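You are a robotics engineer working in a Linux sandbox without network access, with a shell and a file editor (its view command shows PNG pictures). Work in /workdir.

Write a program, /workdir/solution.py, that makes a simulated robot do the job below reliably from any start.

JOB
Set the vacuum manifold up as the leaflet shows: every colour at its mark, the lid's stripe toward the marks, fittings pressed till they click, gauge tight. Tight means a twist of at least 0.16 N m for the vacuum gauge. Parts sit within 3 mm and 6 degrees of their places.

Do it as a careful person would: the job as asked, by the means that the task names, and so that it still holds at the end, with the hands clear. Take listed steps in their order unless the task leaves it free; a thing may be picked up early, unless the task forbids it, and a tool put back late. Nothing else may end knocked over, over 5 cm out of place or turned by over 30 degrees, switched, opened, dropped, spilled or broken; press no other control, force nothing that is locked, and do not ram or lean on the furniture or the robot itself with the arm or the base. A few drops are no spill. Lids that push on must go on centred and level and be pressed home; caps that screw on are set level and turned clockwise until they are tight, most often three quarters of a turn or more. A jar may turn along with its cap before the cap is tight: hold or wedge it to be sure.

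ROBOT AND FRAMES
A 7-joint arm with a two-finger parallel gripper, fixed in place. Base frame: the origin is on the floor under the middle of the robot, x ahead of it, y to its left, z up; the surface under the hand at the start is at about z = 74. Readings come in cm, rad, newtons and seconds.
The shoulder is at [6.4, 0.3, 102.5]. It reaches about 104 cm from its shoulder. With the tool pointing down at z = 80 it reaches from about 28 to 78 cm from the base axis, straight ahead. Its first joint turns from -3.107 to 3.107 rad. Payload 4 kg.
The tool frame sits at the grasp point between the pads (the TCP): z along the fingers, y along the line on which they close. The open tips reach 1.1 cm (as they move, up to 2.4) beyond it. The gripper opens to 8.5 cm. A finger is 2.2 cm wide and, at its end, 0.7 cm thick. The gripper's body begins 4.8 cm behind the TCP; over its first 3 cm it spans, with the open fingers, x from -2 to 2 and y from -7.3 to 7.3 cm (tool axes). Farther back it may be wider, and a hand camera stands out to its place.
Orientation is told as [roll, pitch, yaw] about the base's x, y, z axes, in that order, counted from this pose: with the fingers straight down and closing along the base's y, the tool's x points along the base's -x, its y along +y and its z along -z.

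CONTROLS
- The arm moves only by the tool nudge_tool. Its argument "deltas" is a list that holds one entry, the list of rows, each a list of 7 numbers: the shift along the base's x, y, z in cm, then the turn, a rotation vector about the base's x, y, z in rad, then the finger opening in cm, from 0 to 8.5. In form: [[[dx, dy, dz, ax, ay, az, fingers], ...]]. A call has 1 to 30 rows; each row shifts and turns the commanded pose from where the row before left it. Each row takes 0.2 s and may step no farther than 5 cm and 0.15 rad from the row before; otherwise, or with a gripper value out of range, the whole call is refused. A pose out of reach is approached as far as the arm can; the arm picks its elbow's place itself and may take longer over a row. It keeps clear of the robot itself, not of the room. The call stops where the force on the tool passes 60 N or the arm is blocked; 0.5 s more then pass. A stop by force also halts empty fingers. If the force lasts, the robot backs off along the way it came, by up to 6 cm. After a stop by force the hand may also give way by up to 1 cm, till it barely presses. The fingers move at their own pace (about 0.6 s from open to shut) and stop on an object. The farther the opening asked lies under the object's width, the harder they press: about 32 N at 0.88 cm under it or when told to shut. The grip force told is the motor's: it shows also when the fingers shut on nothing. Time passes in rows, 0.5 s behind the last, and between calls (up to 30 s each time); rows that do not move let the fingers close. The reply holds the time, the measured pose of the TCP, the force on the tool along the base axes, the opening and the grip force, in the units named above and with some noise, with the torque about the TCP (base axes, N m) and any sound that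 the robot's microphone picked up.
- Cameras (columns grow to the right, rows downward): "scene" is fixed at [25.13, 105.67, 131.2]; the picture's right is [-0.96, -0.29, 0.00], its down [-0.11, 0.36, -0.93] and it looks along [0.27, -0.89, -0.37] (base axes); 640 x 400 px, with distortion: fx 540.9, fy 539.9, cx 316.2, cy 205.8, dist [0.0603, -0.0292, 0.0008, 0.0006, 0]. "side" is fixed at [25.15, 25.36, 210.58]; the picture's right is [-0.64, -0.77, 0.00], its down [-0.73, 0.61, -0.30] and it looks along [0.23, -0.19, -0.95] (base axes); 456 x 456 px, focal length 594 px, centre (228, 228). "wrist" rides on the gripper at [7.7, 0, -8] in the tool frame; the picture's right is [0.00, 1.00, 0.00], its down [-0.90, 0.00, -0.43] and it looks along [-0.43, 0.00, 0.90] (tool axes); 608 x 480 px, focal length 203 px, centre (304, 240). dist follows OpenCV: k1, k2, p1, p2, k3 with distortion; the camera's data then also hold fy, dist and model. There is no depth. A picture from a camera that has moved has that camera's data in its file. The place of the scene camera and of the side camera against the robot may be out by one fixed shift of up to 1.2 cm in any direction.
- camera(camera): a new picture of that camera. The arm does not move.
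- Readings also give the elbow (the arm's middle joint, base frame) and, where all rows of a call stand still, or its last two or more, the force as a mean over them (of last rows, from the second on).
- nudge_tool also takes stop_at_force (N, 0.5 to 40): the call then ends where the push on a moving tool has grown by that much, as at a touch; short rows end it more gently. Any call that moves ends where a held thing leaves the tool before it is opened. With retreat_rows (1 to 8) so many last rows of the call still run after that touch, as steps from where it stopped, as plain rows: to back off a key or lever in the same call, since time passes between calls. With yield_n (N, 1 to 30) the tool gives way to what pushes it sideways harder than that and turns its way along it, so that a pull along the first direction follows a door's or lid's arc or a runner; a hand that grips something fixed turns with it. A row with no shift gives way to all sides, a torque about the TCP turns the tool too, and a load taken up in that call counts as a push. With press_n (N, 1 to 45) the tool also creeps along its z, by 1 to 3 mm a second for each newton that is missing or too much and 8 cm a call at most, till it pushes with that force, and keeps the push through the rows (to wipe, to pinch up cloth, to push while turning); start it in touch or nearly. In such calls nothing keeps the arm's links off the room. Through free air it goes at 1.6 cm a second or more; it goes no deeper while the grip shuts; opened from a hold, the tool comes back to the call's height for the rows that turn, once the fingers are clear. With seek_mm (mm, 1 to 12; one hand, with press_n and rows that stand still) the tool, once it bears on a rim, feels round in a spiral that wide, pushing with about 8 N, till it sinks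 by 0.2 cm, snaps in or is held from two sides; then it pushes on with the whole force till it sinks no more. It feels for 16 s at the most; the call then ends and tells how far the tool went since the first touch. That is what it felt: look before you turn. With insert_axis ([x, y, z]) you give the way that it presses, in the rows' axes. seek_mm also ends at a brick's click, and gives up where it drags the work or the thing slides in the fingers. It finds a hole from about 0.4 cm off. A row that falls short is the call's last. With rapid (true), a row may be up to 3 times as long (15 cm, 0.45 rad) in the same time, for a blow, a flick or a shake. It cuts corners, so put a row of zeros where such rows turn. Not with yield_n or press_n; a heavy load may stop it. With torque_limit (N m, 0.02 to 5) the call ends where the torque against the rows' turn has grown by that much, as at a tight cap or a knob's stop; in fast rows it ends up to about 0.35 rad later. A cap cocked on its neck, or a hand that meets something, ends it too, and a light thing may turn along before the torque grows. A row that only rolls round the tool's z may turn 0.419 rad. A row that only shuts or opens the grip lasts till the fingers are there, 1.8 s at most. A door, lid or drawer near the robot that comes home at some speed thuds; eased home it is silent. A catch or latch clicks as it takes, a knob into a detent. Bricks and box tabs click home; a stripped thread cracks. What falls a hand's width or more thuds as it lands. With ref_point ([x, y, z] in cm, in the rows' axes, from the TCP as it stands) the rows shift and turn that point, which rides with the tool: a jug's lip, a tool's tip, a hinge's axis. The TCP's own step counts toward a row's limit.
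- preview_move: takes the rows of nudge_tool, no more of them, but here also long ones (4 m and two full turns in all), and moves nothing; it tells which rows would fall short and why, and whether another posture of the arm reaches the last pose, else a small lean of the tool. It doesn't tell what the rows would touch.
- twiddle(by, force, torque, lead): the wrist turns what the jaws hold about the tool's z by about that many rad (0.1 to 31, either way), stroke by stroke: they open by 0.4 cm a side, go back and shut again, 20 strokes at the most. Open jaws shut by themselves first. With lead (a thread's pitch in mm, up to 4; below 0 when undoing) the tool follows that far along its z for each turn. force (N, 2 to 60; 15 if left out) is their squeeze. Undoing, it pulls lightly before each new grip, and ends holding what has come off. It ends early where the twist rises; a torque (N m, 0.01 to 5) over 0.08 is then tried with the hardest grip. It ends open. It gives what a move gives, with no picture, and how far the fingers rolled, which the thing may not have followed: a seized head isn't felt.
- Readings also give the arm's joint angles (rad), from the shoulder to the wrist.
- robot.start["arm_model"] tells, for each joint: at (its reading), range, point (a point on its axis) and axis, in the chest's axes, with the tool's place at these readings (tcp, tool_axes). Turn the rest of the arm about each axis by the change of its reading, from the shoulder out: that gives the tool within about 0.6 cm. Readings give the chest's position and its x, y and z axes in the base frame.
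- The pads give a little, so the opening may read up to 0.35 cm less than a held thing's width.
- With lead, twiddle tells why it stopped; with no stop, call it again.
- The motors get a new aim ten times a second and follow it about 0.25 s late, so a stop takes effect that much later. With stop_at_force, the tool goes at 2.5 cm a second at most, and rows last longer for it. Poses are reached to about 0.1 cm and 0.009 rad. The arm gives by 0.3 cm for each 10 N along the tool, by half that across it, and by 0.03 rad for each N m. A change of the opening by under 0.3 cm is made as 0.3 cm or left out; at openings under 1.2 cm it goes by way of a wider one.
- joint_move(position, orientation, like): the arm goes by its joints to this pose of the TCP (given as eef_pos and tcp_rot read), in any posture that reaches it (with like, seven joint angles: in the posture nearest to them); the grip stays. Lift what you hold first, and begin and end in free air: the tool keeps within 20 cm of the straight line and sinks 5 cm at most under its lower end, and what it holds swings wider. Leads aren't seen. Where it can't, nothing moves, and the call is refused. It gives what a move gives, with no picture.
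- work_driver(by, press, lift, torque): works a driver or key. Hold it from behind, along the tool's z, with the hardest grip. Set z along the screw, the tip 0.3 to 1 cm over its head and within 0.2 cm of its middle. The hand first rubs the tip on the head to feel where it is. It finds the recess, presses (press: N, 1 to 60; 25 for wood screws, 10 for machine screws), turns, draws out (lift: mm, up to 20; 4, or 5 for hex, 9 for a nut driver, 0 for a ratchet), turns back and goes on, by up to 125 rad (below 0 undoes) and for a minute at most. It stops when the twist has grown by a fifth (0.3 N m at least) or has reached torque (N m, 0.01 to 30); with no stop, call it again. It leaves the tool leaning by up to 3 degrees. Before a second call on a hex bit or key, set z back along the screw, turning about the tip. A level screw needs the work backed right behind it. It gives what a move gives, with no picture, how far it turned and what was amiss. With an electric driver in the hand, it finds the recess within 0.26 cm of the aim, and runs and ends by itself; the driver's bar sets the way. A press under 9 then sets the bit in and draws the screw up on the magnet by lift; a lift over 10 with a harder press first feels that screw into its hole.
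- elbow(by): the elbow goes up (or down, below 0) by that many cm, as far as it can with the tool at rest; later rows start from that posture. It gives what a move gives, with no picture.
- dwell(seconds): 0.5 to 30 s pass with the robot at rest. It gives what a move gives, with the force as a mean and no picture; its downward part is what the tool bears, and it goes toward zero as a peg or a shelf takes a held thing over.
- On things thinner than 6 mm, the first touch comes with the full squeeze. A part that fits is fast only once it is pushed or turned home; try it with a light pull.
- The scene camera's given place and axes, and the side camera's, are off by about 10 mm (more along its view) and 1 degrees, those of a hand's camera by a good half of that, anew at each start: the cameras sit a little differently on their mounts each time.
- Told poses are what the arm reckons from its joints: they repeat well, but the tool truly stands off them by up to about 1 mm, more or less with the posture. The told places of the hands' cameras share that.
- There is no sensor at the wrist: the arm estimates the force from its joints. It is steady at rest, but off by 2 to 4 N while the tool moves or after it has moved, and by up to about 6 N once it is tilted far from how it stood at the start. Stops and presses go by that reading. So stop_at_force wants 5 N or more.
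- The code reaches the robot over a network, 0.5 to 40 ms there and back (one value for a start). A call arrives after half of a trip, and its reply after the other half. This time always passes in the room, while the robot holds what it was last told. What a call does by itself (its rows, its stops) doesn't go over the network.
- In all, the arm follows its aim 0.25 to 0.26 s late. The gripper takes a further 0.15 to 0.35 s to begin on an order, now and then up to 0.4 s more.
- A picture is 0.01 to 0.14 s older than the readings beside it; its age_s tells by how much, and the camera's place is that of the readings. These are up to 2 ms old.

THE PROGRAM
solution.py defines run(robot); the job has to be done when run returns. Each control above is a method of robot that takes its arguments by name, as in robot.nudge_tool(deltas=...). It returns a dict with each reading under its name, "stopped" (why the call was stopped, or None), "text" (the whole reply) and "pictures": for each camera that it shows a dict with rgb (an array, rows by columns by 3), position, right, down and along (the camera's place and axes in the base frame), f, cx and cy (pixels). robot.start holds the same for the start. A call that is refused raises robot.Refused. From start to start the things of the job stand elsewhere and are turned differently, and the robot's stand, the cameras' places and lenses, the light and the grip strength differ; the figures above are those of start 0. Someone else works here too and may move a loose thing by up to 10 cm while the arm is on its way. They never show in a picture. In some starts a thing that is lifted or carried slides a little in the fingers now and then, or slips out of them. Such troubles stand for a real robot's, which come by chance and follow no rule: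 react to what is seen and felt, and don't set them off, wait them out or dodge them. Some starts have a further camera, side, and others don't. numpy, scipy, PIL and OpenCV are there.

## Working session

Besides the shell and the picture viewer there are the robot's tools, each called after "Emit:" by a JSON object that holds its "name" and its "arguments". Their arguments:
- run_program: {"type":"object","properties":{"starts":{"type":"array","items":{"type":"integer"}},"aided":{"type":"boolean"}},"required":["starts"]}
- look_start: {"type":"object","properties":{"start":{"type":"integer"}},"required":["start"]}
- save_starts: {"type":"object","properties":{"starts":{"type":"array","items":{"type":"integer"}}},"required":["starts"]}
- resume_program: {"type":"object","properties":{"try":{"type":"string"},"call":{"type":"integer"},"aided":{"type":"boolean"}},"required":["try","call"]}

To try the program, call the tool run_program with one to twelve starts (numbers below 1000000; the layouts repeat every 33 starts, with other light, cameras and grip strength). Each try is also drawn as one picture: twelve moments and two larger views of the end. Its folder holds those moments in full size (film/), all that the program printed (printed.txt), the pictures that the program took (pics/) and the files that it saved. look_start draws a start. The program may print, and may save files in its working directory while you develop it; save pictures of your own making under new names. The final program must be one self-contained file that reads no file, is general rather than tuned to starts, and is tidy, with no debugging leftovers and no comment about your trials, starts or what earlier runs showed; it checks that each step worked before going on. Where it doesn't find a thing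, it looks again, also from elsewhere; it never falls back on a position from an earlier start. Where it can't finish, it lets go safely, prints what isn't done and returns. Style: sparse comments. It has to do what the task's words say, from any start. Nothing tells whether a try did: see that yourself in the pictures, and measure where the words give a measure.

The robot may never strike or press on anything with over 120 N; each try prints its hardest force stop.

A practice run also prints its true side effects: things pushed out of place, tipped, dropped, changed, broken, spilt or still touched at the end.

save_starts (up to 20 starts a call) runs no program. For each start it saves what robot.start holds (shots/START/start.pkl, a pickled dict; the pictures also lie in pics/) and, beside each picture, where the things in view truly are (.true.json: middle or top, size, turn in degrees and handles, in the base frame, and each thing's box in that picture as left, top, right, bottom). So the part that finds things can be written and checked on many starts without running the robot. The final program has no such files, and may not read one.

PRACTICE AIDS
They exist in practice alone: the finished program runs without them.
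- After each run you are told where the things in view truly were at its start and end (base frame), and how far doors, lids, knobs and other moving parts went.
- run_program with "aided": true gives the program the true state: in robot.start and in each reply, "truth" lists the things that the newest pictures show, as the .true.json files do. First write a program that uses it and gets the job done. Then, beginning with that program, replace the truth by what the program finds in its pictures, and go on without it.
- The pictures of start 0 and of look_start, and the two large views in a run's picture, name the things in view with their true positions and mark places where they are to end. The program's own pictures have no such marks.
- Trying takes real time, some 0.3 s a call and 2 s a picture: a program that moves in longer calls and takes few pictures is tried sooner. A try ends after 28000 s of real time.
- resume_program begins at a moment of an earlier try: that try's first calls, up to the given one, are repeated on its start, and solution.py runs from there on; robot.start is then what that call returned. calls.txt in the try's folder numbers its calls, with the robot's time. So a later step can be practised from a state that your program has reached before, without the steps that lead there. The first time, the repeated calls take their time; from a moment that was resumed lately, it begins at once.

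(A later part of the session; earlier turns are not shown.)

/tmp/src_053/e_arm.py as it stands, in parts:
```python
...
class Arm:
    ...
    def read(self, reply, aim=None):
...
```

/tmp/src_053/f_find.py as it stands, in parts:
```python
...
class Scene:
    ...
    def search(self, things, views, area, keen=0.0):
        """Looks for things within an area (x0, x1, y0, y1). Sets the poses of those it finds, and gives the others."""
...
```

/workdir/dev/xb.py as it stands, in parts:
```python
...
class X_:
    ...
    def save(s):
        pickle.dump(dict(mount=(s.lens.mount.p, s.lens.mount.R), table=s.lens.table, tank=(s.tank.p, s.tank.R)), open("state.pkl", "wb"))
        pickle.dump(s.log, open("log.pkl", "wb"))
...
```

View /workdir/v/a.png

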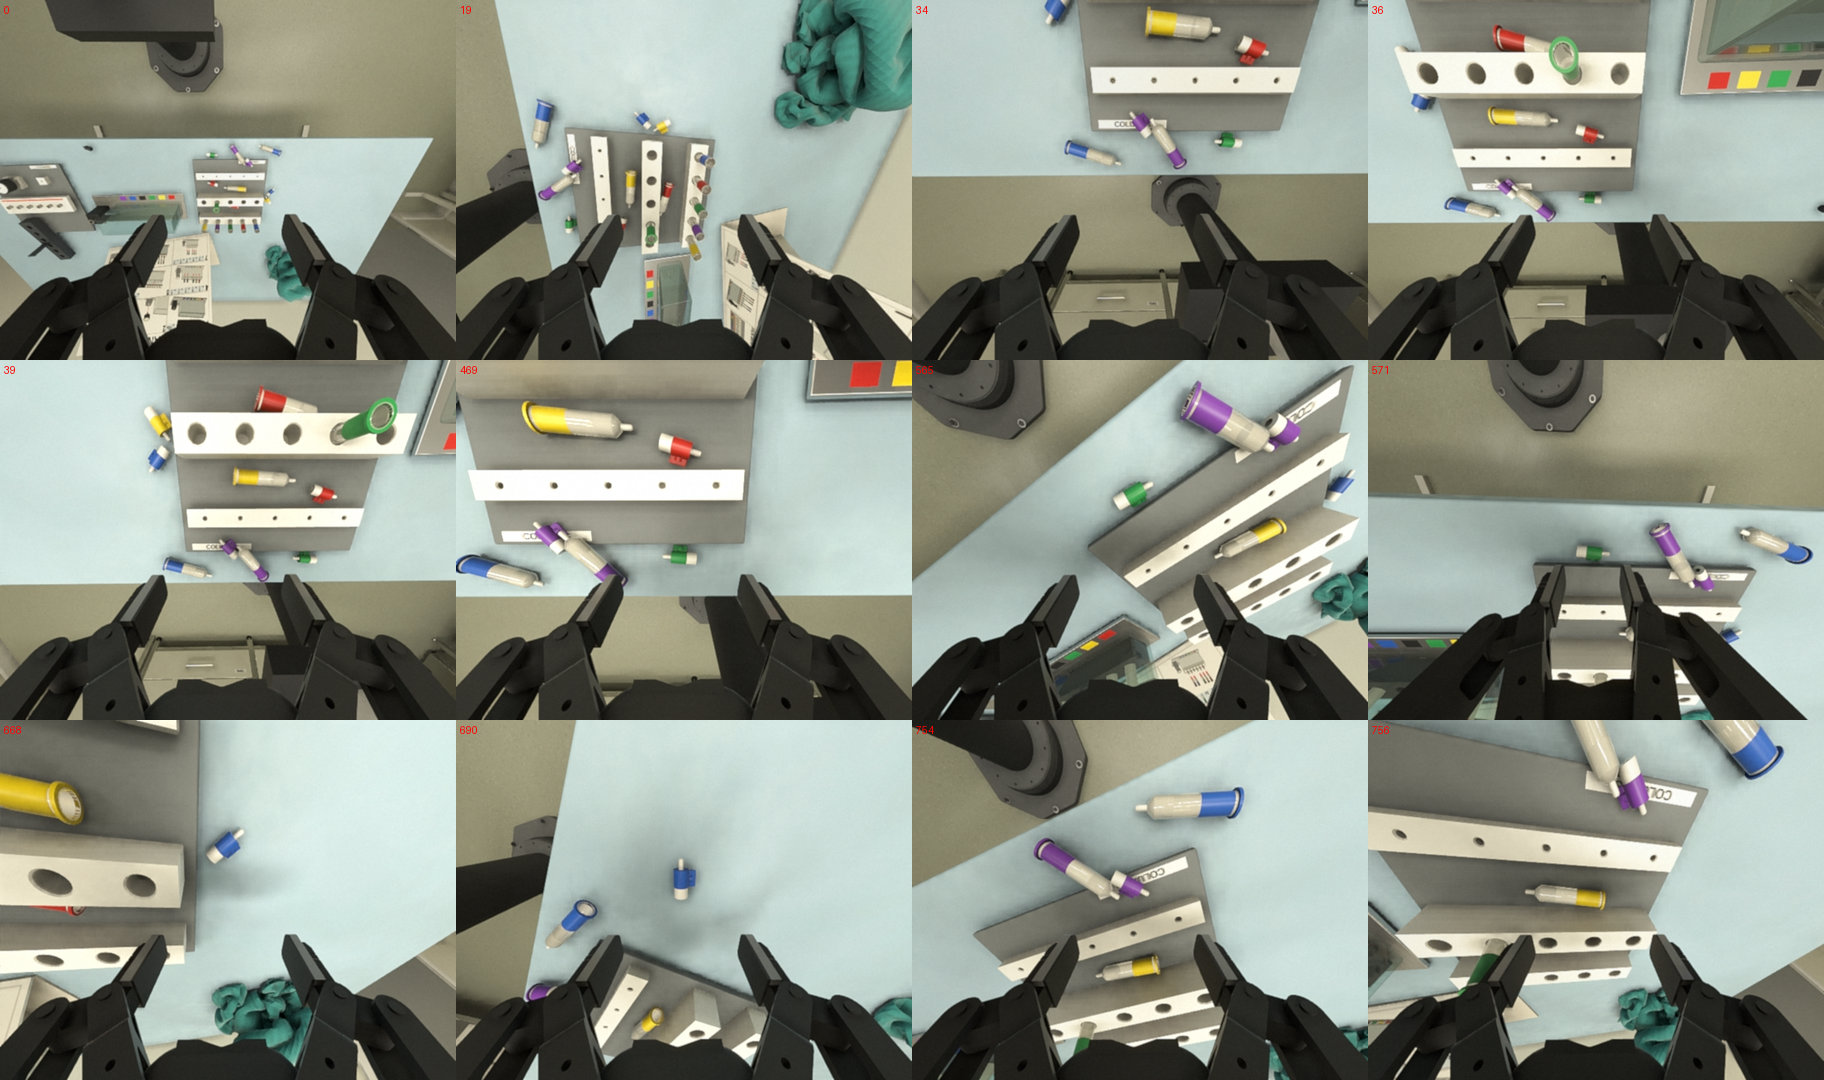

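```bash
cd /workdir; python3 - <<'E'
from PIL import Image, ImageDraw
d='runs/053_start7018/pics/'
ns=[756,760,776,778,782,789]
w,h=608,480
W=Image.new('RGB',(w*3,h*2))
for k,n in enumerate(ns):
    im=Image.open(d+'%03d_wrist.png'%n).convert('RGB').resize((w,h),Image.LANCZOS)
    ImageDraw.Draw(im).text((4,4),str(n),fill=(255,0,0)); W.paste(im,(w*(k%3),h*(k//3)))
W.save('v/a.png')
E
grep -n "def " src/g_job.py src/h_steps.py
```

```text
src/g_job.py:17:    def __init__(self, robot):
src/g_job.py:23:    def look(self):
src/g_job.py:28:    def clearance(self, *openings, thing=None, hold=None):
src/g_job.py:34:    def move(self, *poses, **options):
src/g_job.py:38:    def travel(self, way, **options):
src/g_job.py:44:    def set_fingers(self, opening):
src/g_job.py:52:    def go(self, goal, easy=False):
src/g_job.py:62:    def rise(self, height=100.0):
src/g_job.py:67:    def climb(self, height):
src/g_job.py:80:    def rest(self):
src/g_job.py:91:    def lookouts(self, points, eyes, costs):
src/g_job.py:108:    def peer(self, points, eyes, costs):
src/g_job.py:120:    def look_at(self, thing, others=()):
src/g_job.py:139:    def look_down(self, point, height, size):
src/g_job.py:144:    def area(self, centre=None, size=0):
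src/g_job.py:150:    def scan(self):
src/g_job.py:156:    def scan_tray(self):
src/g_job.py:162:    def look_closer(self, poses):
src/g_job.py:172:    def learn_lens(self, views, strict):
src/g_job.py:177:    def survey(self, strict):
src/g_job.py:196:    def find_table(self, views):
src/g_job.py:203:    def look_first(self):
src/g_job.py:216:    def confirm(self, thing, views):
src/g_job.py:243:    def hunt(self, thing):
src/g_job.py:259:    def find(self, thing):
src/g_job.py:272:    def follow_tank(self, views):
src/g_job.py:282:    def load(self):
src/g_job.py:285:    def check_tank(self):
src/g_job.py:294:    def takes(self, thing, grips, without=()):
src/g_job.py:311:    def puts(self, thing, grip, width, target, least=0.1):
src/g_job.py:324:    def lift_height(self, tool, gap):
src/g_job.py:327:    def shunned(self, tool, more=()):
src/g_job.py:331:    def choose(self, thing, grips, target, tries=24):
src/g_job.py:351:    def reach(self, thing, views, grip, opening, way):
src/g_job.py:378:    def take(self, thing, views, grip, opening, way):
src/g_job.py:383:    def shut(self, thing, grip):
src/g_job.py:405:    def holding(self):
src/g_job.py:408:    def check_grip(self):
src/g_job.py:412:    def check_hold(self, view):
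src/g_job.py:421:        def place(x):
src/g_job.py:431:    def lift(self):
src/g_job.py:448:    def carry(self, target):
src/g_job.py:459:    def let_go(self):
src/h_steps.py:6:    def sight(self, seat, view):
src/h_steps.py:28:    def hover(self, seat, gap):
src/h_steps.py:54:    def offset(self, seat):
src/h_steps.py:59:    def where(self, seat):  #DBG
src/h_steps.py:63:    def push(self, force, rows=2, **options):
src/h_steps.py:71:    def tap(self, seat, over):
src/h_steps.py:81:    def probe(self, seat):
src/h_steps.py:92:    def lower(self, seat, attempt):
src/h_steps.py:109:    def insert(self, seat, pressing):
src/h_steps.py:121:    def bring(self, thing, views, seat):
src/h_steps.py:145:    def holes(self, thing, shunned=None):
src/h_steps.py:157:    def goals(self, thing):
src/h_steps.py:161:    def bare_spots(self, thing):
src/h_steps.py:170:    def rests(self, thing):
src/h_steps.py:185:    def shift(self, thing, views):
src/h_steps.py:203:    def set_down(self, end):
src/h_steps.py:214:    def reach_from_above(self, thing, views):
src/h_steps.py:228:    def tighten(self):
src/h_steps.py:238:    def press(self, seat, forces=PRESSES):
src/h_steps.py:249:    def wing_error(self, pose):
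src/h_steps.py:253:    def rolls(self, *angles):
src/h_steps.py:259:    def see_wing(self, thing):
src/h_steps.py:271:    def see_held_wing(self):
src/h_steps.py:280:    def grip_flats(self, thing, grip):
src/h_steps.py:299:    def turn_wing(self, thing):
src/h_steps.py:319:    def fasten(self, thing, views):
src/h_steps.py:334:    def settle(self, thing):
src/h_steps.py:345:    def fish(self, stopcock):
src/h_steps.py:368:    def advance(self, thing):
src/h_steps.py:384:    def hindrances(self, thing):
src/h_steps.py:396:    def slide(self, thing, way, wanted):
src/h_steps.py:417:    def strokes(self, thing, way, distance):
src/h_steps.py:434:    def shoves(self, things):
src/h_steps.py:446:    def shove(self, things):
src/h_steps.py:466:    def make_room(self, thing):
src/h_steps.py:479:    def easiest(self, things):
src/h_steps.py:484:    def reopen(self):
src/h_steps.py:493:    def work(self, things):
src/h_steps.py:516:    def put_back(self):
src/h_steps.py:525:    def put_aside(self):
src/h_steps.py:533:    def put_here(self):
src/h_steps.py:540:    def recover(self):
src/h_steps.py:555:    def begin(self):
src/h_steps.py:566:    def end(self):
```

View /workdir/v/a.png

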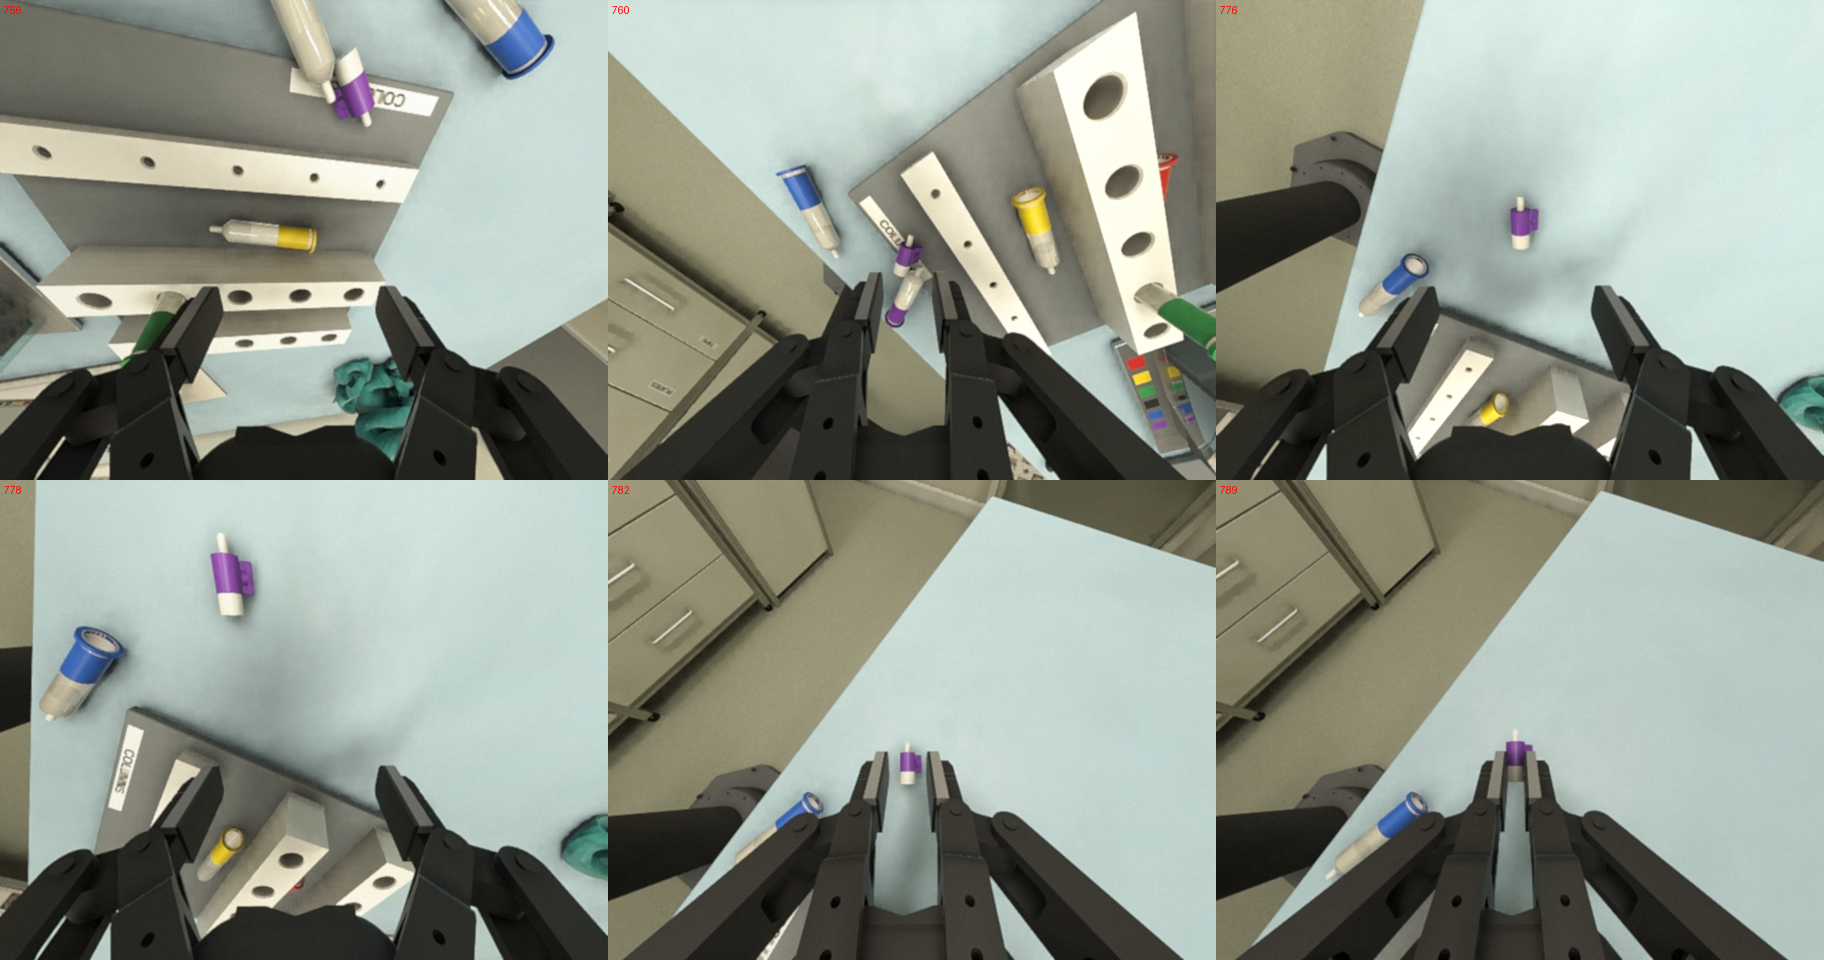

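```bash
cd /workdir; cat src/h_steps.py | sed -n 190,570p
```

```text
            goals = [seat.target() for seat in self.goals(thing)[:1] if seat.ready]
            for grip, _ in self.takes(thing, sorted(thing.grips(), key=lambda g: g.cost)[:24])[:4]:
                if reachable(pose * grip.pose) and all(self.puts(thing, grip.pose, grip.width, goal) for goal in goals):
                    poses.append(pose)
                    break
        thing.pose = before
        choice = self.choose(thing, thing.spare_grips(), Target(poses))
        if not choice:
            return False
        self.take(thing, views, *choice)
        self.set_down(self.carry(Target(poses)))
        return True

    def set_down(self, end):
        arm = self.arm
        self.check_grip()
        self.idle = arm.force
        if arm.move(arm.exact(end + 1 * Z), step=0.5, stop_at_force=7):
            arm.move(arm.exact(end + -0.1 * Z), step=0.2, stop_at_force=6)
        if arm.pose.p[2] > end.p[2] + 0.6:
            self.push(6, seek_mm=3)
            arm.move(Pose(np.r_[arm.pose.p[:2], end.p[2]], arm.aim.R), step=0.3, stop_at_force=6)
        self.let_go()

    def reach_from_above(self, thing, views):
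        """Sets the open fingers round a seated thing along its axis; at a stopcock, with the camera over the wing."""
        facing = thing.pose.yaw if thing in self.scene.stopcocks else heading(thing.centre - SHOULDER)
        thing.pose, grips = thing.plumb(thing.pose), thing.top_grips()
        for grip in grips:
            grip.pose = thing.pose.inv() * eased(thing.pose * grip.pose)
            grip.cost += 10 * abs(wrap((thing.pose * grip.pose).yaw - facing))
        for grip, opening in self.takes(thing, grips):
            tool = thing.pose * grip.pose
            for way, _ in plans(self.arm.q, self.arm.aim, tool + 3.5 * Z, self.clearance(opening), [tool]):
                self.reach(thing, views, grip, opening, way)
                return grip
        raise Setback("no grip from above")

    def tighten(self):
        """Screws the held gauge in. Tells whether it has become tight."""
        arm = self.arm
        for _ in range(6):
            arm.read(self.robot.twiddle(by=12.0, force=15, torque=0.22, lead=1.0))
            log("  twiddle", arm.pose.p, arm.stopped, arm.reply["fingers rolled"])  #DBG
            if "torque asked" in arm.reply["text"]:
                return True
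        return False

    def press(self, seat, forces=PRESSES):
        """Presses the held thing ever harder till it clicks, then eases off. Tells whether it clicked."""
        start = self.offset(seat)[1]
        for force in forces:
            if not self.arm.clicked and self.offset(seat)[1] > start - 0.7:
                self.push(force, 7)
                log("  pressed", force, self.where(seat))  #DBG
        self.push(max(self.idle[2], 0) + 3, 8)
        log("  eased", self.where(seat))  #DBG
        return self.arm.clicked

    def wing_error(self, pose):
        """The turn that would make a stopcock's wing point toward the marks."""
        return wrap(self.scene.tank.pose.yaw - PI / 2 - pose.yaw)

    def rolls(self, *angles):
        """Tool poses for turning the hand about its axis by one angle after another, if the wrist can do that."""
        totals = np.cumsum((0,) + angles)
        poses = [self.arm.aim * flat((0, 0, 0), -a) for a, b in zip(totals, totals[1:]) for a in np.linspace(a, b, 4)[1:]]
        return poses if track(self.arm.q, poses) is not None else None

    def see_wing(self, thing):
        """Takes a stopcock's pose from a picture of it between the open fingers, and sets these evenly round its head. Tells how far the wing is from the camera's side."""
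        arm, floor = self.arm, thing.seat.pose.p[2]
        result = match_wing(thing, self.look(), np.r_[thing.pose.p[:2], floor + 0.08])
        log("  wing %.1f (was %.1f) score %.2f 0" % (np.degrees(result.pose.yaw), np.degrees(thing.pose.yaw), result.score), result.pose.p - arm.pose.p)  #DBG
        if result.score < 0.6:
            raise Setback("it is not between the fingers")
        thing.pose = result.pose
        shift = np.r_[thing.pose.p[:2], floor + thing.lows[0] + 0.15] - arm.pose(Z * finger_tip(thing.width))
        self.move(arm.exact(arm.pose + np.clip(shift, -0.3, 0.3)), step=0.3)
        return wrap(thing.pose.yaw - arm.pose.yaw)

    def see_held_wing(self):
        """Learns where the wing points of a stopcock that hangs from the held column."""
        now = self.arm.pose * self.hold * Pair.below
        result = match_wing(self.held.stopcock, self.look(), now.p)
        log("  held wing %.1f (was %.1f) score %.2f" % (np.degrees(result.pose.yaw), np.degrees(now.yaw), result.score), result.pose.p - now.p)  #DBG
        if result.score < 0.5:
            raise Setback("its wing is not to be seen")
        self.hold = self.hold * flat((0, 0, 0), result.pose.yaw - now.yaw)

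    def grip_flats(self, thing, grip):
        """Grips the stopcock between the open fingers by two flats of its head, so that the wrist can turn its wing toward the marks."""
        arm = self.arm
        for _ in range(3):
            aside = self.see_wing(thing)
            if abs(aside) < 0.6:
                break
            self.move(*next(filter(None, (self.rolls(aside - a * np.sign(aside)) for a in (0, FACET / 2, 2 * PI))), [arm.aim]))
        else:
            raise Setback("its wing is not to be seen")
        yaw, error = thing.pose.yaw, self.wing_error(thing.pose)
        flats = sorted(aside + FACET * np.arange(-3.5, 4), key=lambda roll: abs(roll - 0.9 * aside))
        first = next((roll for roll in flats if self.rolls(roll, error + 0.05 * np.sign(error))), 0)
        self.move(*self.rolls(first))
        if abs(first) > 0.15 and abs(self.see_wing(thing)) > abs(aside):
            thing.pose = flat(thing.pose.p, yaw)
        self.move(*self.rolls((thing.pose.yaw - arm.pose.yaw) % FACET - FACET / 2) or [arm.aim])
        self.shut(thing, grip)

    def turn_wing(self, thing):
        """Turns the held stopcock's wing toward the marks, and sees that it has followed."""
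        arm = self.arm
        for _ in range(3):
            error = self.wing_error(arm.pose * self.hold)
            log("  turn %.1f" % np.degrees(error), "rel %.1f" % np.degrees(wrap(thing.pose.yaw - arm.pose.yaw)))  #DBG
            if abs(error) < (0.08 if thing.was_done else 0.012):
                break
            self.move(*self.rolls(error) or [arm.aim])
        now = arm.pose * self.hold
        if abs(self.wing_error(now)) > (0.08 if thing.was_done else 0.04):
            raise Setback("its wing cannot be turned")
        if abs(wrap(now.yaw - arm.pose.yaw)) < 0.6 and self.slid is not thing:
            seen = match_wing(thing, self.look(), now.p)
            log("  turned wing %.1f score %.2f" % (np.degrees(self.wing_error(seen.pose)), seen.score))  #DBG
            if seen.score > 0.8 and abs(self.wing_error(seen.pose)) > FACET / 3:
                self.slid = thing
                self.let_go()
                raise Setback("its wing has not followed")

    def fasten(self, thing, views):
        """Takes a seated thing from above, and screws it tight or turns it right and presses it home."""
        grip = self.reach_from_above(thing, views)
        if thing in self.scene.stopcocks:
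            self.grip_flats(thing, grip)
            self.turn_wing(thing)
        else:
            self.shut(thing, grip)
        self.idle = self.arm.force
        fast = self.tighten() if thing is self.scene.gauge else self.press(thing.seat)
        self.let_go()
        if not (fast or thing.was_done):
            raise Setback("it does not go home")
        self.settle(thing)

    def settle(self, thing):
        """Notes that a thing is in its place for good."""
        thing.seat.seen = Pose()
        if thing is self.scene.rack and np.cos(thing.pose.yaw - self.scene.tank.pose.yaw) < 0:
            thing.pose = thing.pose * flat((0, 0, 0), PI)
        if thing is self.scene.lid:
            thing.pose = thing.seat.pose
        if thing.seat.depth == LUER:
            thing.pose = flat(thing.seat.pose.p - 0.05 * Z, thing.pose.yaw)
        thing.done = True

    def fish(self, stopcock):
        """Looks for a stopcock that has sunk into a wide hole of the tray, and presses its column into it as a handle. Tells whether it is there."""
        scene, tray, seat = self.scene, self.scene.parts_tray, stopcock.seat
        views = [self.look_down(tray.pose((x, y, 4)), 16, 8) for x, y in ((9, -4), (12, 4))]
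        frame = scene.refit(tray, views).pose
        holes = [frame * Pose((x, y, 1.4)) for x, _, _ in BARS[1:] for y in BAR_HOLES]
        fits = [fit_flat(stopcock.head, hole, views, shift=0.2, rise=0.05, spin=1e-4, blockers=scene.blockers(tray), play=0.3) for hole in holes]
        best = max(fits, key=merit)
        log("  sunk %.2f" % merit(best), best.pose.p, best.x[:3])  #DBG
        if merit(best) < 0.55:
            return False
        column = next(t for t in scene.columns if t.seat.parent is stopcock)
        # the wing holds the head off the middle of the hole
        tray.pose, stopcock.pose = frame, flat(best.pose.p, heading(-best.x[:2]))
        stopcock.seat, stopcock.done = Seat(tray, frame.inv()(best.pose.p), 0), True
        fast = self.work([column])
        stopcock.seat, stopcock.done = seat, False
        if not fast:
            stopcock.pose = None
            raise Setback("it cannot be got out of the hole")
        scene.join(stopcock, column)
        return True

    def advance(self, thing):
        """Looks at a thing and does what it needs next."""
        scene, seat = self.scene, thing.seat
        last = [t for t in scene.stopcocks if not t.done] == [thing] and scene.plug.done
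        if last and not thing.pose and scene.parts_tray.pose and self.fish(thing):
            return
        views = self.find(thing)
        log("  at", thing.pose.p, thing.pose.R[:, 2], "yaw %.1f" % np.degrees(thing.pose.yaw), "seat", seat.pose.p)  #DBG
        if not seat.holds(thing, thing.pose):
            if not (any(self.bring(thing, views, goal) for goal in self.goals(thing)) or self.shift(thing, views) or self.make_room(thing)):
                raise Setback("no grip")
        elif thing.keys and thing not in scene.tubes:
            self.fasten(thing, views)
        else:
            self.settle(thing)

    def hindrances(self, thing):
        """The fewest loose things that stand in the way of taking a thing."""
        loose = [t for t in self.scene.things if t.keys and t.pose and not t.done and t is not thing]
        alone = {t: Obstacles(t.solids(t.pose), -99) for t in loose if np.linalg.norm(t.centre - thing.centre) < 18}
        options = []
        for grip, _ in self.takes(thing, thing.spare_grips(), loose):
            tools = [thing.pose * grip.pose + h * Z for h in (0, 1.5, 3.5)]
            if reachable(tools[0]):
                options.append([t for t in alone if min(alone[t].hand_gap(tool, min(grip.width + 0.4, OPEN), 0.3) for tool in tools) < 0.25])
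        options.sort(key=len)
        return list(dict.fromkeys(t for option in options for t in option))

    def slide(self, thing, way, wanted):
        """How far a thing has to slide one way, with what lies before it, till a wanted one can be gripped; and the poses of them all then."""
        scene = self.scene
        lying, fixed = scene.lying, scene.obstacles(*scene.lying)
        poses = {t: t.pose for t in lying}
        moving, allowed = [thing], {t: min(0, fixed.gap(t.body + 0.2 * Z)) - 0.25 for t in lying}
        try:
            for distance in np.arange(1.0, 18):
                for t in moving:
                    t.pose += way
                    if fixed.gap(t.body + 0.2 * Z) < allowed[t] or scene.ground.margin(t.body).min() < 3:
                        return None
                    moving += [u for u in lying if u not in moving and Obstacles(t.solids(t.pose), -99).gap(u.body) < 0.5]
                for t in set(moving) & set(wanted):
                    others = scene.obstacles(t)
                    if any(others.hand_gap(t.pose * g.pose + 0.4 * Z, g.width + 1) > 0.4 and reachable(t.pose * g.pose) for g in wanted[t]):
                        return distance + 0.7, {t: t.pose for t in moving}
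        finally:
            for t in lying:
                t.pose = poses[t]

    def strokes(self, thing, way, distance):
        """Straight strokes of the fingertips that push a thing one way, each with its cost."""
        scene, middle = self.scene, thing.body.mean(0)
        fixed, everything, alone = scene.obstacles(*scene.lying), scene.obstacles(), Obstacles(thing.solids(thing.pose), -99)
        floors = [floor for floor in (TABLE, TABLE + TRAY_TOP) if floor < middle[2]]
        for spin, aside, floor in product(range(4), (0, -0.45, 0.45, -0.9, 0.9, -1.15, 1.15), floors):
            point = middle + aside * np.cross(Z, way)
            for R in leanings(max(point - 3 * way, point + distance * way, key=np.linalg.norm), heading(way) + spin * PI / 2):
                tool = Pose(point - finger_tip(FORK) * R[:, 2], R)
                tool += (floor + 0.2 - tool(hand_points(FORK)[0])[:, 2].min()) * Z
                back = next((s for s in np.arange(0, 7, 0.3) if alone.hand_gap(tool + -s * way, FORK) > 0.5), 0)
                start, end = tool + -back * way, tool + (distance + 0.6 - back) * way
                if back > 1 and reachable(start) and reachable(end):
                    gaps = [everything.hand_gap(start + h * Z, FORK, 0.5) for h in (0, 1.5, 3.5)] + [fixed.hand_gap(pose, FORK, 0.5) for pose in sample([start, end], 1.0)]
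                    if min(gaps) > self.margin:
                        yield 0.2 * distance + abs(aside) + 2 * between(R[:, 2], -Z) + 0.3 * (spin % 2) + 3 * max(0, 0.38 - min(gaps)) + floor - TABLE, start, end

    def shoves(self, things):
        """The pushes that free one of the things, the best first."""
        wanted, options = {}, []
        for thing in (t for t in things if t in self.scene.lying):
            grips = sorted(rough_grips(thing), key=lambda g: g.cost)
            wanted[thing] = [g for g in grips if g.width <= 4][:54] + [g for g in grips if 4 < g.width < OPEN - 1][:10]
        for thing, angle in product(wanted, np.arange(16) * PI / 8 + (self.scene.parts_tray.pose or Pose()).yaw):
            distance, after = self.slide(thing, level(angle), wanted) or (0, None)
            if after:
                options += [(cost + 0.5 * len(after), start, end, after) for cost, start, end in self.strokes(thing, level(angle), distance)]
        return [option[1:] for option in sorted(options, key=lambda o: o[0]) if not self.shunned(option[1])]

    def shove(self, things):
        """Pushes things along with the fingertips to where one of them can be gripped."""
        arm = self.arm
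        for start, end, after in self.shoves(things)[:30]:
            for way, _ in plans(arm.q, arm.aim, start + 3.5 * Z, self.clearance(FORK), [start, end, end + 3.5 * Z]):
                log("  shove", [t.name for t in after], start.p, end.p - start.p)  #DBG
                self.failed.append(start)
                self.set_fingers(FORK)
                self.travel(way)
                self.move(arm.exact(start + 1.2 * Z), step=1.2)
                self.move(arm.exact(start), step=0.3, stop_at_force=8)
                arm.move(arm.exact(end), step=0.5, stop_at_force=10)
                log("  shoved", arm.pose.p - end.p, arm.force, arm.stopped)  #DBG
                self.move(arm.aim + 0.4 * unit(start.p - end.p), step=0.4)
                self.move(arm.aim + 4 * Z, step=1.5)
                for thing, pose in after.items():
                    thing.pose = pose + (arm.pose.p - end.p) * (1, 1, 0)
                return True
        return False

    def make_room(self, thing):
        """Moves a loose thing out of the way of another, or else pushes them to where there is room."""
        queue = self.hindrances(thing)
        log("  hindered by", [t.name for t in queue])  #DBG
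        for other in queue:
            standing = other in self.scene.columns and other.upright
            if standing or self.takes(other, other.spare_grips()):
                views = self.find(other)
                if any(self.bring(other, views, hole) for hole in self.holes(other, thing)) if standing else self.shift(other, views):
                    return True
            queue += [t for t in self.hindrances(other) if t not in queue and t is not thing]
        return self.shove([thing] + queue)

    def easiest(self, things):
        known = sorted((t for t in things if t.pose), key=lambda t: (not t.seat.holds(t, t.pose), not t.upright))
        tests = (lambda t: t.upright or self.takes(t, t.grips()), lambda t: self.takes(t, t.spare_grips()))
        return next((t for test in tests for t in known if test(t)), (known + things)[0])

    def reopen(self):
        """The fittings that may have come loose with a pop; they are to be checked and pressed again."""
        mounted = [t for t in self.scene.things if t.done and t.seat.depth == LUER]
        topmost = [t for t in mounted if all(other.seat.parent is not t for other in mounted)]
        for thing in topmost:
            thing.done, thing.was_done = False, True
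        self.arm.popped = False
        return topmost

    def work(self, things):
        """Installs the things of one step, the easiest first. Tells whether all are in."""
        trouble = Counter()
        while True:
            if self.arm.popped:
                things += [t for t in self.reopen() if t not in things]
                trouble.update(dict.fromkeys(things, 0.5))
            todo = [t for t in things if not t.done and t.seat.ready and trouble[t] < TRIES]
            if not todo:
                return all(t.done for t in things)
            least = min(trouble[t] for t in todo)
            thing = self.easiest([t for t in todo if trouble[t] < least + 1])
            self.margin = MARGIN * max(0, 1 - trouble[thing] // 1 / 3)
            trouble[thing] += 0.2
            try:
                log(thing.name, "trouble %.1f" % trouble[thing])  #DBG
                self.advance(thing)
                mark(self, thing.name + " True") if thing.done else 0  #DBG
            except self.troubles as setback:
                log("  SETBACK", setback if isinstance(setback, Setback) else traceback.format_exc())  #DBG
                trouble[thing] += 2 if not thing.pose else 1
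                self.recover()

    def put_back(self):
        """Returns the held thing to where it was taken."""
        arm = self.arm
        home = self.held.pose * self.hold.inv()
        if np.linalg.norm((home.p - arm.pose.p)[:2]) > 1:
            self.rise(arm.aim.p[2] + 3)
            home = self.carry(Target([self.held.pose], self.lifted))
        self.set_down(home)

    def put_aside(self):
        """Sets the held thing down on a bare part of the table, leaning as it did when it was taken."""
        thing = self.held
        self.rise(self.arm.aim.p[2] + 3)
        fingers = (thing.pose * self.hold.inv())(hand_points(round(self.width + 1, 1))[0])
        footed = thing.pose + -np.r_[thing.centre[:2], min(thing.body[:, 2].min(), fingers[:, 2].min() - 0.1)]
        self.set_down(self.carry(Target([flat(spot, yaw) * footed for spot in self.bare_spots(thing)[:30:10] for yaw in deg(np.arange(0, 360, 30))])))

    def put_here(self):
        """Lowers the held thing till it touches, and lets it go."""
        arm = self.arm
        lowest = (arm.pose * self.hold)(self.held.hull())[:, 2].min()
        arm.move(arm.pose + (TABLE - lowest) * Z, step=0.4, stop_at_force=6)
        self.let_go()

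    def recover(self):
        """Frees the hand after a setback."""
        arm = self.arm
        for put in (self.put_back, self.put_aside, self.put_here):
            if self.holding():
                log("  ", put.__name__)  #DBG
                with suppress(*self.troubles):
                    put()
        if self.held:
            self.held.pose = self.held.last = None
        self.held, self.hold = None, None
        arm.stay(1, grip=max(arm.grip, arm.opening + 0.6))
        with suppress(*self.troubles):
            self.rise(min(arm.pose.p[2] + 7, 100))

    def begin(self):
        """Finds the things. Tells whether that worked."""
        for strict in (True, True, False, False):
            try:
                self.survey(strict)
                return True
            except self.troubles:
                log("  SETBACK", traceback.format_exc())  #DBG
                self.recover()
        return False

    def end(self):
        with suppress(*self.troubles):
            self.rest()
        left = [thing.name for step in self.scene.steps for thing in step if not thing.done]
        print("Not done: " + ", ".join(left) if left else "The manifold is set up.")
```

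```bash
cd /workdir; python3 - <<'E'
import glob,re
for d in sorted(glob.glob('runs/*_start*')):
    m=re.search(r'start(\d+)',d)
    if int(m.group(1))%33==7018%33:
        t=open(d+'/printed.txt').read().strip().splitlines()
        print(d,len(t),t[-1:] )
        if len(t)>5:
            for i,l in enumerate(t):
                if 'purple stopcock' in l or 'purple column' in l:
                    print('    ',*[x[:150] for x in t[i:i+3]],sep='\n       ')
E
sed -n 185,202p src/h_steps.py; sed -n 121,184p src/h_steps.py
```

```text
runs/010_start22 19 ['real 35.563252449035645']
runs/032_start22 1 ['Not done: plug, purple column']
runs/035_start55 1 ['The manifold is set up.']
runs/048_start220 1 ['The manifold is set up.']
runs/053_start7018 1 ['Not done: purple column']
    def shift(self, thing, views):
        """Lays a thing where it can be taken well, if there is a grip for that."""
        before, poses = thing.pose, []
        for pose in self.rests(thing) if self.takes(thing, thing.spare_grips()) else ():
            thing.pose = pose
            goals = [seat.target() for seat in self.goals(thing)[:1] if seat.ready]
            for grip, _ in self.takes(thing, sorted(thing.grips(), key=lambda g: g.cost)[:24])[:4]:
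                if reachable(pose * grip.pose) and all(self.puts(thing, grip.pose, grip.width, goal) for goal in goals):
                    poses.append(pose)
                    break
        thing.pose = before
        choice = self.choose(thing, thing.spare_grips(), Target(poses))
        if not choice:
            return False
        self.take(thing, views, *choice)
        self.set_down(self.carry(Target(poses)))
        return True

    def bring(self, thing, views, seat):
        """Sets a thing into a seat, if there is a grip for that. A plug or column held from above is pressed home at once."""
        scene = self.scene
        choice = self.choose(thing, thing.grips(), seat.target())
        if not choice:
            return False
        self.take(thing, views, *choice)
        thing.was_done = False
        if thing is scene.lid:
            self.check_tank()
        if isinstance(thing, Pair):
            self.see_held_wing()
        self.carry(seat.target())
        self.insert(seat, seat.depth == LUER and thing not in scene.stopcocks and (self.hold.R[2, 2] < -0.95 or self.grip.by_rim))
        if thing is scene.lid:
            self.press(seat, (12,))
        fast = seat.depth == LUER and self.arm.clicked and thing not in scene.stopcocks
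        self.let_go()
        if seat.spare:
            thing.pose += (seat.pose.p[2] - thing.pose.p[2]) * Z
        if fast:
            self.settle(thing)
        return True

    def holes(self, thing, shunned=None):
        """Free holes of the tray in which a column can stand: the narrow ones first, and of these the roomiest."""
        tray = self.scene.parts_tray
        loose = self.scene.obstacles(thing, tray)
        seats = [Seat(tray, (x, y, 1.4), top - 1.4, spare=1.3) for x, _, top in BARS[1:] for y in BAR_HOLES if tray.pose]
        loose.floor, space = -99, {}
        for seat in seats:
            space[seat] = loose.gap(seat.pose(np.outer(np.arange(seat.depth, 8), Z)), 5)
            if shunned:
                space[seat] *= min(1, np.linalg.norm(seat.pose.p - shunned.centre) / 16) ** 2
        return sorted((s for s in seats if space[s] > 1.6), key=lambda s: (s.point[0], 0.02 * np.linalg.norm(s.pose.p[:2]) - space[s]))[:5]

    def goals(self, thing):
        """Where a thing goes next: a lying column is first stood up in the tray, to be taken from above."""
        return self.holes(thing) if thing in self.scene.columns and not thing.upright else [thing.seat]

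    def bare_spots(self, thing):
        """Points of the table that are well in reach, those with most room for a thing first."""
        scene = self.scene
        solids, size = scene.solids(thing), max(thing.length / 2, 2) if thing.keys else 10
        spots = scene.ground.bare[(scene.ground.bare[:, :2] % 2 == 0).all(1)]
        spots = spots[np.abs(np.linalg.norm(spots[:, :2], axis=1) - 52) < 16]
        space = np.min([solid.distance(spots + 0.5 * Z) for solid in solids] + [scene.ground.margin(spots) - 1], 0).clip(max=size + 5)
        return spots[np.argsort(-space + 0.03 * np.linalg.norm(spots - thing.centre, axis=1))]

    def rests(self, thing):
        """Poses in which a thing can lie on a bare part of the table."""
        others, poses = Obstacles(self.scene.solids(thing), 0), []
        for spot in self.bare_spots(thing)[:1 if thing.keys else 12]:
            for yaw in deg(np.arange(0, 360, 15)):
                if thing.keys:
                    side = heading(thing.pose.R[2]) if not thing.upright else 0
                    pose = Pose(spot + (thing.radius + 0.1) * Z, turn(Z * yaw) @ turn(-Y * PI / 2) @ turn(-Z * side)) * Pose(-np.array(thing.pivot))
                else:
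                    pose = flat(spot, yaw)
                points = pose(thing.hull())
                if others.gap(points) > 1.2 and self.scene.ground.margin(points).min() > 1:
                    poses.append(pose)
        return poses
```

```bash
cd /workdir; sed -n 255,473p src/g_job.py; grep -n "def lying" -A6 src/f_find.py; grep -n "class Obstacles" -A50 src/*.py | cut -d- -f3- | head -70; grep -n "def margin" -A8 src/*.py
```

```text
                scene.search(wanted, views, self.area(), keen=0.07 if scan == self.scan else 0.14)
        if not thing.pose:
            thing.racked = False

    def find(self, thing):
        """Makes sure where a thing is now. Gives the close views that show it."""
        for _ in range(4):
            if not thing.pose:
                self.hunt(thing)
            if thing.pose:
                views = [self.look_at(thing)]
                views.append(self.look_at(thing, views))
                if self.confirm(thing, views):
                    self.scene.give_way(thing)
                    return views
        raise Setback("not found")

    def follow_tank(self, views):
        """Sees whether the tank has been moved, and if so takes its new place. Tells whether the views show it."""
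        scene = self.scene
        result = fit_flat(MARKS, scene.tank.pose, views, reaches=(8, 5, 3, 2), blockers=scene.blockers(scene.tank, self.held) + self.load())
        pose = result.pose if merit(result) > 0.35 else find_tank(views)
        log("  tank %.2f" % merit(result), pose and pose.p - scene.tank.pose.p)  #DBG
        if pose and np.abs(pose.twist_to(scene.tank.pose) * (1, 1, 1, 0, 0, 10)).max() > 0.4:
            scene.place(scene.tank, pose + (TABLE - pose.p[2]) * Z)
        return bool(pose)

    def load(self):
        return self.held.opaque(self.arm.pose * self.hold) if self.held else []

    def check_tank(self):
        """Looks at the marks, to be sure where the tank stands."""
        tank = self.scene.tank
        for height in (19, 27, 33):
            eyes = lattice([-6, 0, 6], [-8, -11, -14], [height, height + 3]).reshape(-1, 3)
            if self.follow_tank([self.peer(tank.pose([mark.centre for mark in MARKS]), tank.pose(eyes), np.abs(eyes[:, 1]) / 20)]):
                return
        raise Setback("the tank is not to be seen")

    def takes(self, thing, grips, without=()):
        """The grips that are clear and in reach, each with its opening, the best first."""
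        obstacles, out = self.scene.obstacles(thing, *without), []
        for grip in grips:
            tool = thing.pose * grip.pose
            if 26 < np.linalg.norm(wrist(tool)) < 72.0:
                options = []
                for slack in (0.35, 0.7, 1.1, 1.8):
                    opening = min(grip.width + slack, OPEN)
                    gap = min(obstacles.hand_gap(tool, opening, 0.8), obstacles.hand_gap(tool, grip.width, 0.8) if slack < 0.4 else 1)
                    if gap < self.margin or min(obstacles.hand_gap(tool + h * Z, opening, 0.2) for h in (0.7, 1.5, 2.5, 3.5)) < self.margin:
                        break
                    options.append((grip.cost + 3 * max(0, 0.32 - gap) + 1.2 * max(0, 0.9 - slack) + 0.1 * abs(slack - 1.1), opening))
                if options:
                    out.append((*min(options), grip))
        return [(grip, opening) for _, opening, grip in sorted(out, key=lambda o: o[0])]

    def puts(self, thing, grip, width, target, least=0.1):
        """The tool poses that set a gripped thing at the target and can let go there, the best first."""
        obstacles, out = self.scene.obstacles(thing), []
        for pose in target.poses:
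            tool = pose * grip
            q = [postures(end, np.zeros(1))[0] for end in (tool, tool + target.above * Z)]
            if len(q[0]) and len(q[1]) and tool.R[2, 2] < 0.05:
                gaps = [min(obstacles.hand_gap(tool + h * Z, width, 1.0), obstacles.hand_gap(tool + h * Z, width + 0.4, 1.0) + 0.15) for h in {0, target.spare}]
                ease = min(room(q[0]).max(), room(q[1]).max(), 0.5)
                if min(max(gaps), ease) > least:
                    out.append((-5 * min(*gaps, 0.6) - 2 * ease + 0.3 * (1 - tool.R[:2, 2] @ unit(tool.p - SHOULDER)[:2]), tool))
        return [tool for _, tool in sorted(out, key=lambda o: o[0])]

    def lift_height(self, tool, gap):
        return next((h for h in np.arange(3.0, 14) if gap(tool + h * Z) > 0.9), 14.0)

    def shunned(self, tool, more=()):
        """Whether a tool pose is much like one that has been tried in vain."""
        return any(np.linalg.norm(tool.p - other.p) < 0.6 and np.linalg.norm(rotvec(tool.R @ other.R.T)) < 0.1 for other in [*self.failed, *more])

    def choose(self, thing, grips, target, tries=24):
        """A grip, its opening and the way to it, such that the thing can then be carried to the target."""
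        seen = []
        for grip, opening in self.takes(thing, grips):
            tool = thing.pose * grip.pose
            ends = not self.shunned(tool, seen) and reachable(tool) and self.puts(thing, grip.pose, grip.width, target)
            if not ends:
                continue
            seen.append(tool)
            if len(seen) > tries:
                break
            laden = self.clearance(grip.width, thing=thing, hold=grip.pose.inv())
            lifted = tool + self.lift_height(tool, laden) * Z
            for way, q in plans(self.arm.q, self.arm.aim, tool + 3.5 * Z, self.clearance(opening), [tool, lifted]):
                for end in ends[:8]:
                    if any(plans(q, lifted, end + target.above * Z, laden, [end])):
                        log("  grip", "cost %.2f" % grip.cost, "open %.2f" % opening, "lean %.0f" % np.degrees(between(tool.R[:, 2], -Z)), grip.pose.p, "axis", grip.pose.R[2], "tried", len(seen))  #DBG
                        return grip, opening, way
        return None

    def reach(self, thing, views, grip, opening, way):
        """Sets the open fingers round a thing, after a last look at it."""
        arm, before = self.arm, thing.pose
        self.set_fingers(opening)
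        self.travel(way)
        arm.stay(2)
        view = self.look()
        alone, result = (self.scene.refit(thing, v) for v in ([view], views + [view, view]))
        aside = np.linalg.norm(np.cross(alone.pose(thing.pivot) - thing.centre, unit(thing.centre - view.eye.p)))
        log("  last look %.2f %d aside %.2f, all %.2f" % (alone.edges, alone.count, aside, result.score), result.pose(thing.pivot) - thing.centre)  #DBG
        if alone.count < 30 or alone.edges > (0.22 if thing.keys else 0.6 * thing.least) and aside < 0.6:
            thing.pose = thing.plumb(result.pose) if before.R[2, 2] > 0.9999 and result.pose.R[2, 2] > 0.99 else result.pose
        elif np.linalg.norm(self.doubted - thing.centre) > 0.4:
            self.doubted = thing.centre
            raise Setback("it has been moved")
        change = align(before.R[:, 2], thing.pose.R[:, 2]) if thing.keys else thing.pose.R @ before.R.T
        tool = Pose(thing.centre, change) * Pose(-before(thing.pivot)) * before * grip.pose
        tool += max(0, 0.25 - self.scene.obstacles(thing).hand_gap(tool, grip.width, 0.5)) * Z
        self.failed.append(before * grip.pose)
        self.move(arm.exact(tool + 3 * Z), step=1.2)
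        if self.scene.obstacles().hand_gap(tool + 1.2 * Z, opening) > 0.3:
            self.move(arm.exact(tool + 1.2 * Z), step=1.2)
        arm.move(arm.exact(tool), step=0.3, stop_at_force=9)
        log("  at grip", arm.pose.p - tool.p, arm.force, arm.stopped)  #DBG
        if arm.pose.p[2] > tool.p[2] + 0.25:
            raise Setback("the fingers met something")

    def take(self, thing, views, grip, opening, way):
        self.reach(thing, views, grip, opening, way)
        self.shut(thing, grip)
        self.lift()

    def shut(self, thing, grip):
        """Closes the fingers on a thing, which thereby lines up with the pads."""
        arm = self.arm
        arm.clicked = False
        arm.stay(1, grip=0)
        log("  shut %.2f of %.2f" % (arm.opening, grip.width), arm.reply["gripper_force"], arm.force, arm.stopped)  #DBG
        if arm.opening < 0.2 or abs(arm.opening - grip.width + 0.1) > 0.4 and not grip.rough:
            raise Setback("the grip is not right")
        self.failed.pop()
        thing.racked = False
        self.held, self.grip, self.width = thing, grip, arm.opening + 0.1 if grip.rough else grip.width
        self.hold = hold = arm.pose.inv() * thing.pose
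        if grip.rough:
            return
        pinch = hold.inv()((0, 0, finger_tip(grip.width) - 0.7))
        if thing.keys:
            pinch, change = Z * pinch[2], align(hold.R[:, 2], hold.R[:, 2] * (1, 0, 1))
        else:
            k = np.abs(hold.R[1]).argmax()
            pinch[k], change = 0, align(hold.R[:, k], Y * np.sign(hold.R[1, k]))
        self.hold = Pose(hold(pinch) * (1, 0, 1), change) * Pose(-hold(pinch)) * hold

    def holding(self):
        return bool(self.held) and self.arm.opening > max(0.15, 0.15 if self.grip.rough else self.width - 0.5)

    def check_grip(self):
        if not self.holding():
            raise Setback("it has slipped out")

    def check_hold(self, view):
        """Refines where the held thing sits in the fingers; it may have slid."""
        self.check_grip()
        thing, own = self.held, copy(view)
        own.tool = Pose()
        pinch, hold = Z * (finger_tip(self.width) - 0.7), self.hold
        sight = unit((pinch - self.lens.mount.p) * (1, 0, 1))
        axes = np.c_[np.cross(Y, sight), Y, sight]

        def place(x):
            return Pose(pinch + axes @ x[:3], turn(x[3:6])) * Pose(-pinch) * hold * flat((0, 0, 0), x[6])

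        spin = thing.spin if thing.keys else 1e-4
        rock = 0.04 if self.grip.by_rim else 0.012
        firm = fit(thing.model, place, [0.08, 0.1, 0.03, rock, rock, 0.01, spin], [own], (5, 3, 2, 1.5), swell=0.6)
        slid = fit(thing.model, place, [0.4, 0.1, 0.12 if thing.keys else 0.25, rock + 0.01, 0.12, 0.02, spin], [own], (14, 9, 6, 4, 2.5, 1.5), swell=0.6)
        log("  hold firm %.2f %d" % (firm.score, firm.count), firm.x, "slid %.2f" % slid.score, slid.x)  #DBG
        self.hold = (slid if slid.score > 1.15 * firm.score + 0.03 + 0.2 * abs(slid.x[2] * bool(thing.keys)) else firm).pose

    def lift(self):
        """Lifts the held thing clear, and sees that it still sits well in the fingers."""
        arm, before = self.arm, self.hold
        self.lifted = self.lift_height(arm.aim, self.clearance(self.width, thing=self.held, hold=self.hold))
        self.idle = arm.force
        self.move(arm.aim + 1 * Z, step=0.4, stop_at_force=9)
        self.move(arm.aim + (self.lifted - 1) * Z, step=2)
        if self.grip.rough:
            self.width = arm.opening + 0.1
            return self.check_grip()
        self.check_hold(self.look())
        pinch = Z * (finger_tip(self.width) - 0.7)
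        slide = np.linalg.norm(self.hold(before.inv()(pinch)) - pinch)
        if slide > max(0.3, self.grip.contact - 0.7) and self.slid is not self.held:
            self.slid = self.held
            raise Setback("it slides in the fingers")

    def carry(self, target):
        """Brings the held thing over the target."""
        arm, thing = self.arm, self.held
        gap = self.clearance(self.width, thing=thing, hold=self.hold)
        for end in self.puts(thing, self.hold.inv(), self.width, target, -0.2):
            for way, _ in plans(arm.q, arm.aim, end + target.above * Z, gap, [end]):
                self.travel(way, step=3, swing=0.12)
                return end
        self.failed.append(thing.pose * self.hold.inv())
        raise Setback("no way to carry it")

    def let_go(self):
        """Opens the fingers as far as there is room, and draws them back."""
        arm, thing = self.arm, self.held
        thing.pose, self.held, self.hold = arm.pose * self.hold, None, None
        others = self.scene.obstacles(thing)
        opening = max([self.width + 0.3] + [o for o in self.width + np.array([0.5, 0.7, 1.0, 1.4]) if o <= OPEN and others.hand_gap(arm.pose, o) > 0.3])
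        arm.stay(1, grip=opening)
        arm.stay(2)
        gap = self.clearance(opening)
        steps = [[arm.aim + d * h for h in np.arange(0.7, 12, 0.7)] for d in (Z, -arm.aim.R[:, 2], unit(Z - arm.aim.R[:, 2]))]
        steps = [s[:next((k for k in range(3, len(s)) if gap(s[k]) > 1.3), len(s)) + 1] for s in steps]
        way = max(steps, key=lambda s: min(gap(pose) for pose in s) - 9 * (track(arm.q, s[-1:]) is None))
        self.move(way[1], step=0.5)
        self.move(way[-1], step=1.5)
        arm.aim = arm.pose
398:    def lying(self):
399-        return [t for t in self.things if t.keys and t.pose and not t.upright]
400-
401-    def solids(self, *without):
402-        return [solid for t in self.things if (t.pose or t.last) and t not in without for solid in t.solids(t.pose or t.last)]
403-
404-    def blockers(self, *without):
src/b_const.py:91:class Obstacles:
    def __init__(self, solids, floor=TABLE - GIVE):
        self.solids, self.floor = solids, floor
        self.lo, self.hi = (np.reshape([getattr(s, end) for s in solids], (-1, 3)) for end in ("lo", "hi"))

    def gap(self, points, cap=1.5):
        """How far the points keep from the table and the solids, up to the cap."""
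        gap = min(cap, points[:, 2].min() - self.floor)
        for k in np.nonzero(((self.lo < points.max(0) + cap) & (self.hi > points.min(0) - cap)).all(1))[0]:
            near = points[points[:, 2] < self.hi[k, 2] + cap]
            near = near[((near > self.lo[k] - cap) & (near < self.hi[k] + cap)).all(1)]
            if len(near):
                gap = min(gap, self.solids[k].distance(near).min())
        return gap

    def hand_gap(self, pose, opening, cap=1.5):
        ends, rest = hand_points(round(opening, 1))
        return min(self.gap(pose(ends), cap), self.gap(pose(rest), cap + 0.25) - 0.25)


src/f_find.py:87:    def margin(self, points):
src/f_find.py-88-        return -(points[..., :2] @ self.edges[:, :2].T + self.edges[:, 2]).max(-1)
src/f_find.py-89-
src/f_find.py-90-
src/f_find.py-91-def sweep(thing, views, area, ground, blockers=()):
src/f_find.py-92-    """The best few places for a large flat thing within an area (x0, x1, y0, y1)."""
src/f_find.py-93-    cells = lattice(np.arange(area[0] - 14, area[1] + 14, 0.5), np.arange(area[2] - 14, area[3] + 14, 0.5), [TABLE])[:, :, 0]
src/f_find.py-94-    on_table = ground.margin(cells) > -1.5
src/f_find.py-95-    maps = {(kind, z): np.where(on_table, np.nan_to_num(consensus(views, kind, cells + z * Z, blockers=blockers), nan=0.25), kind == "table").astype(np.float32)
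```

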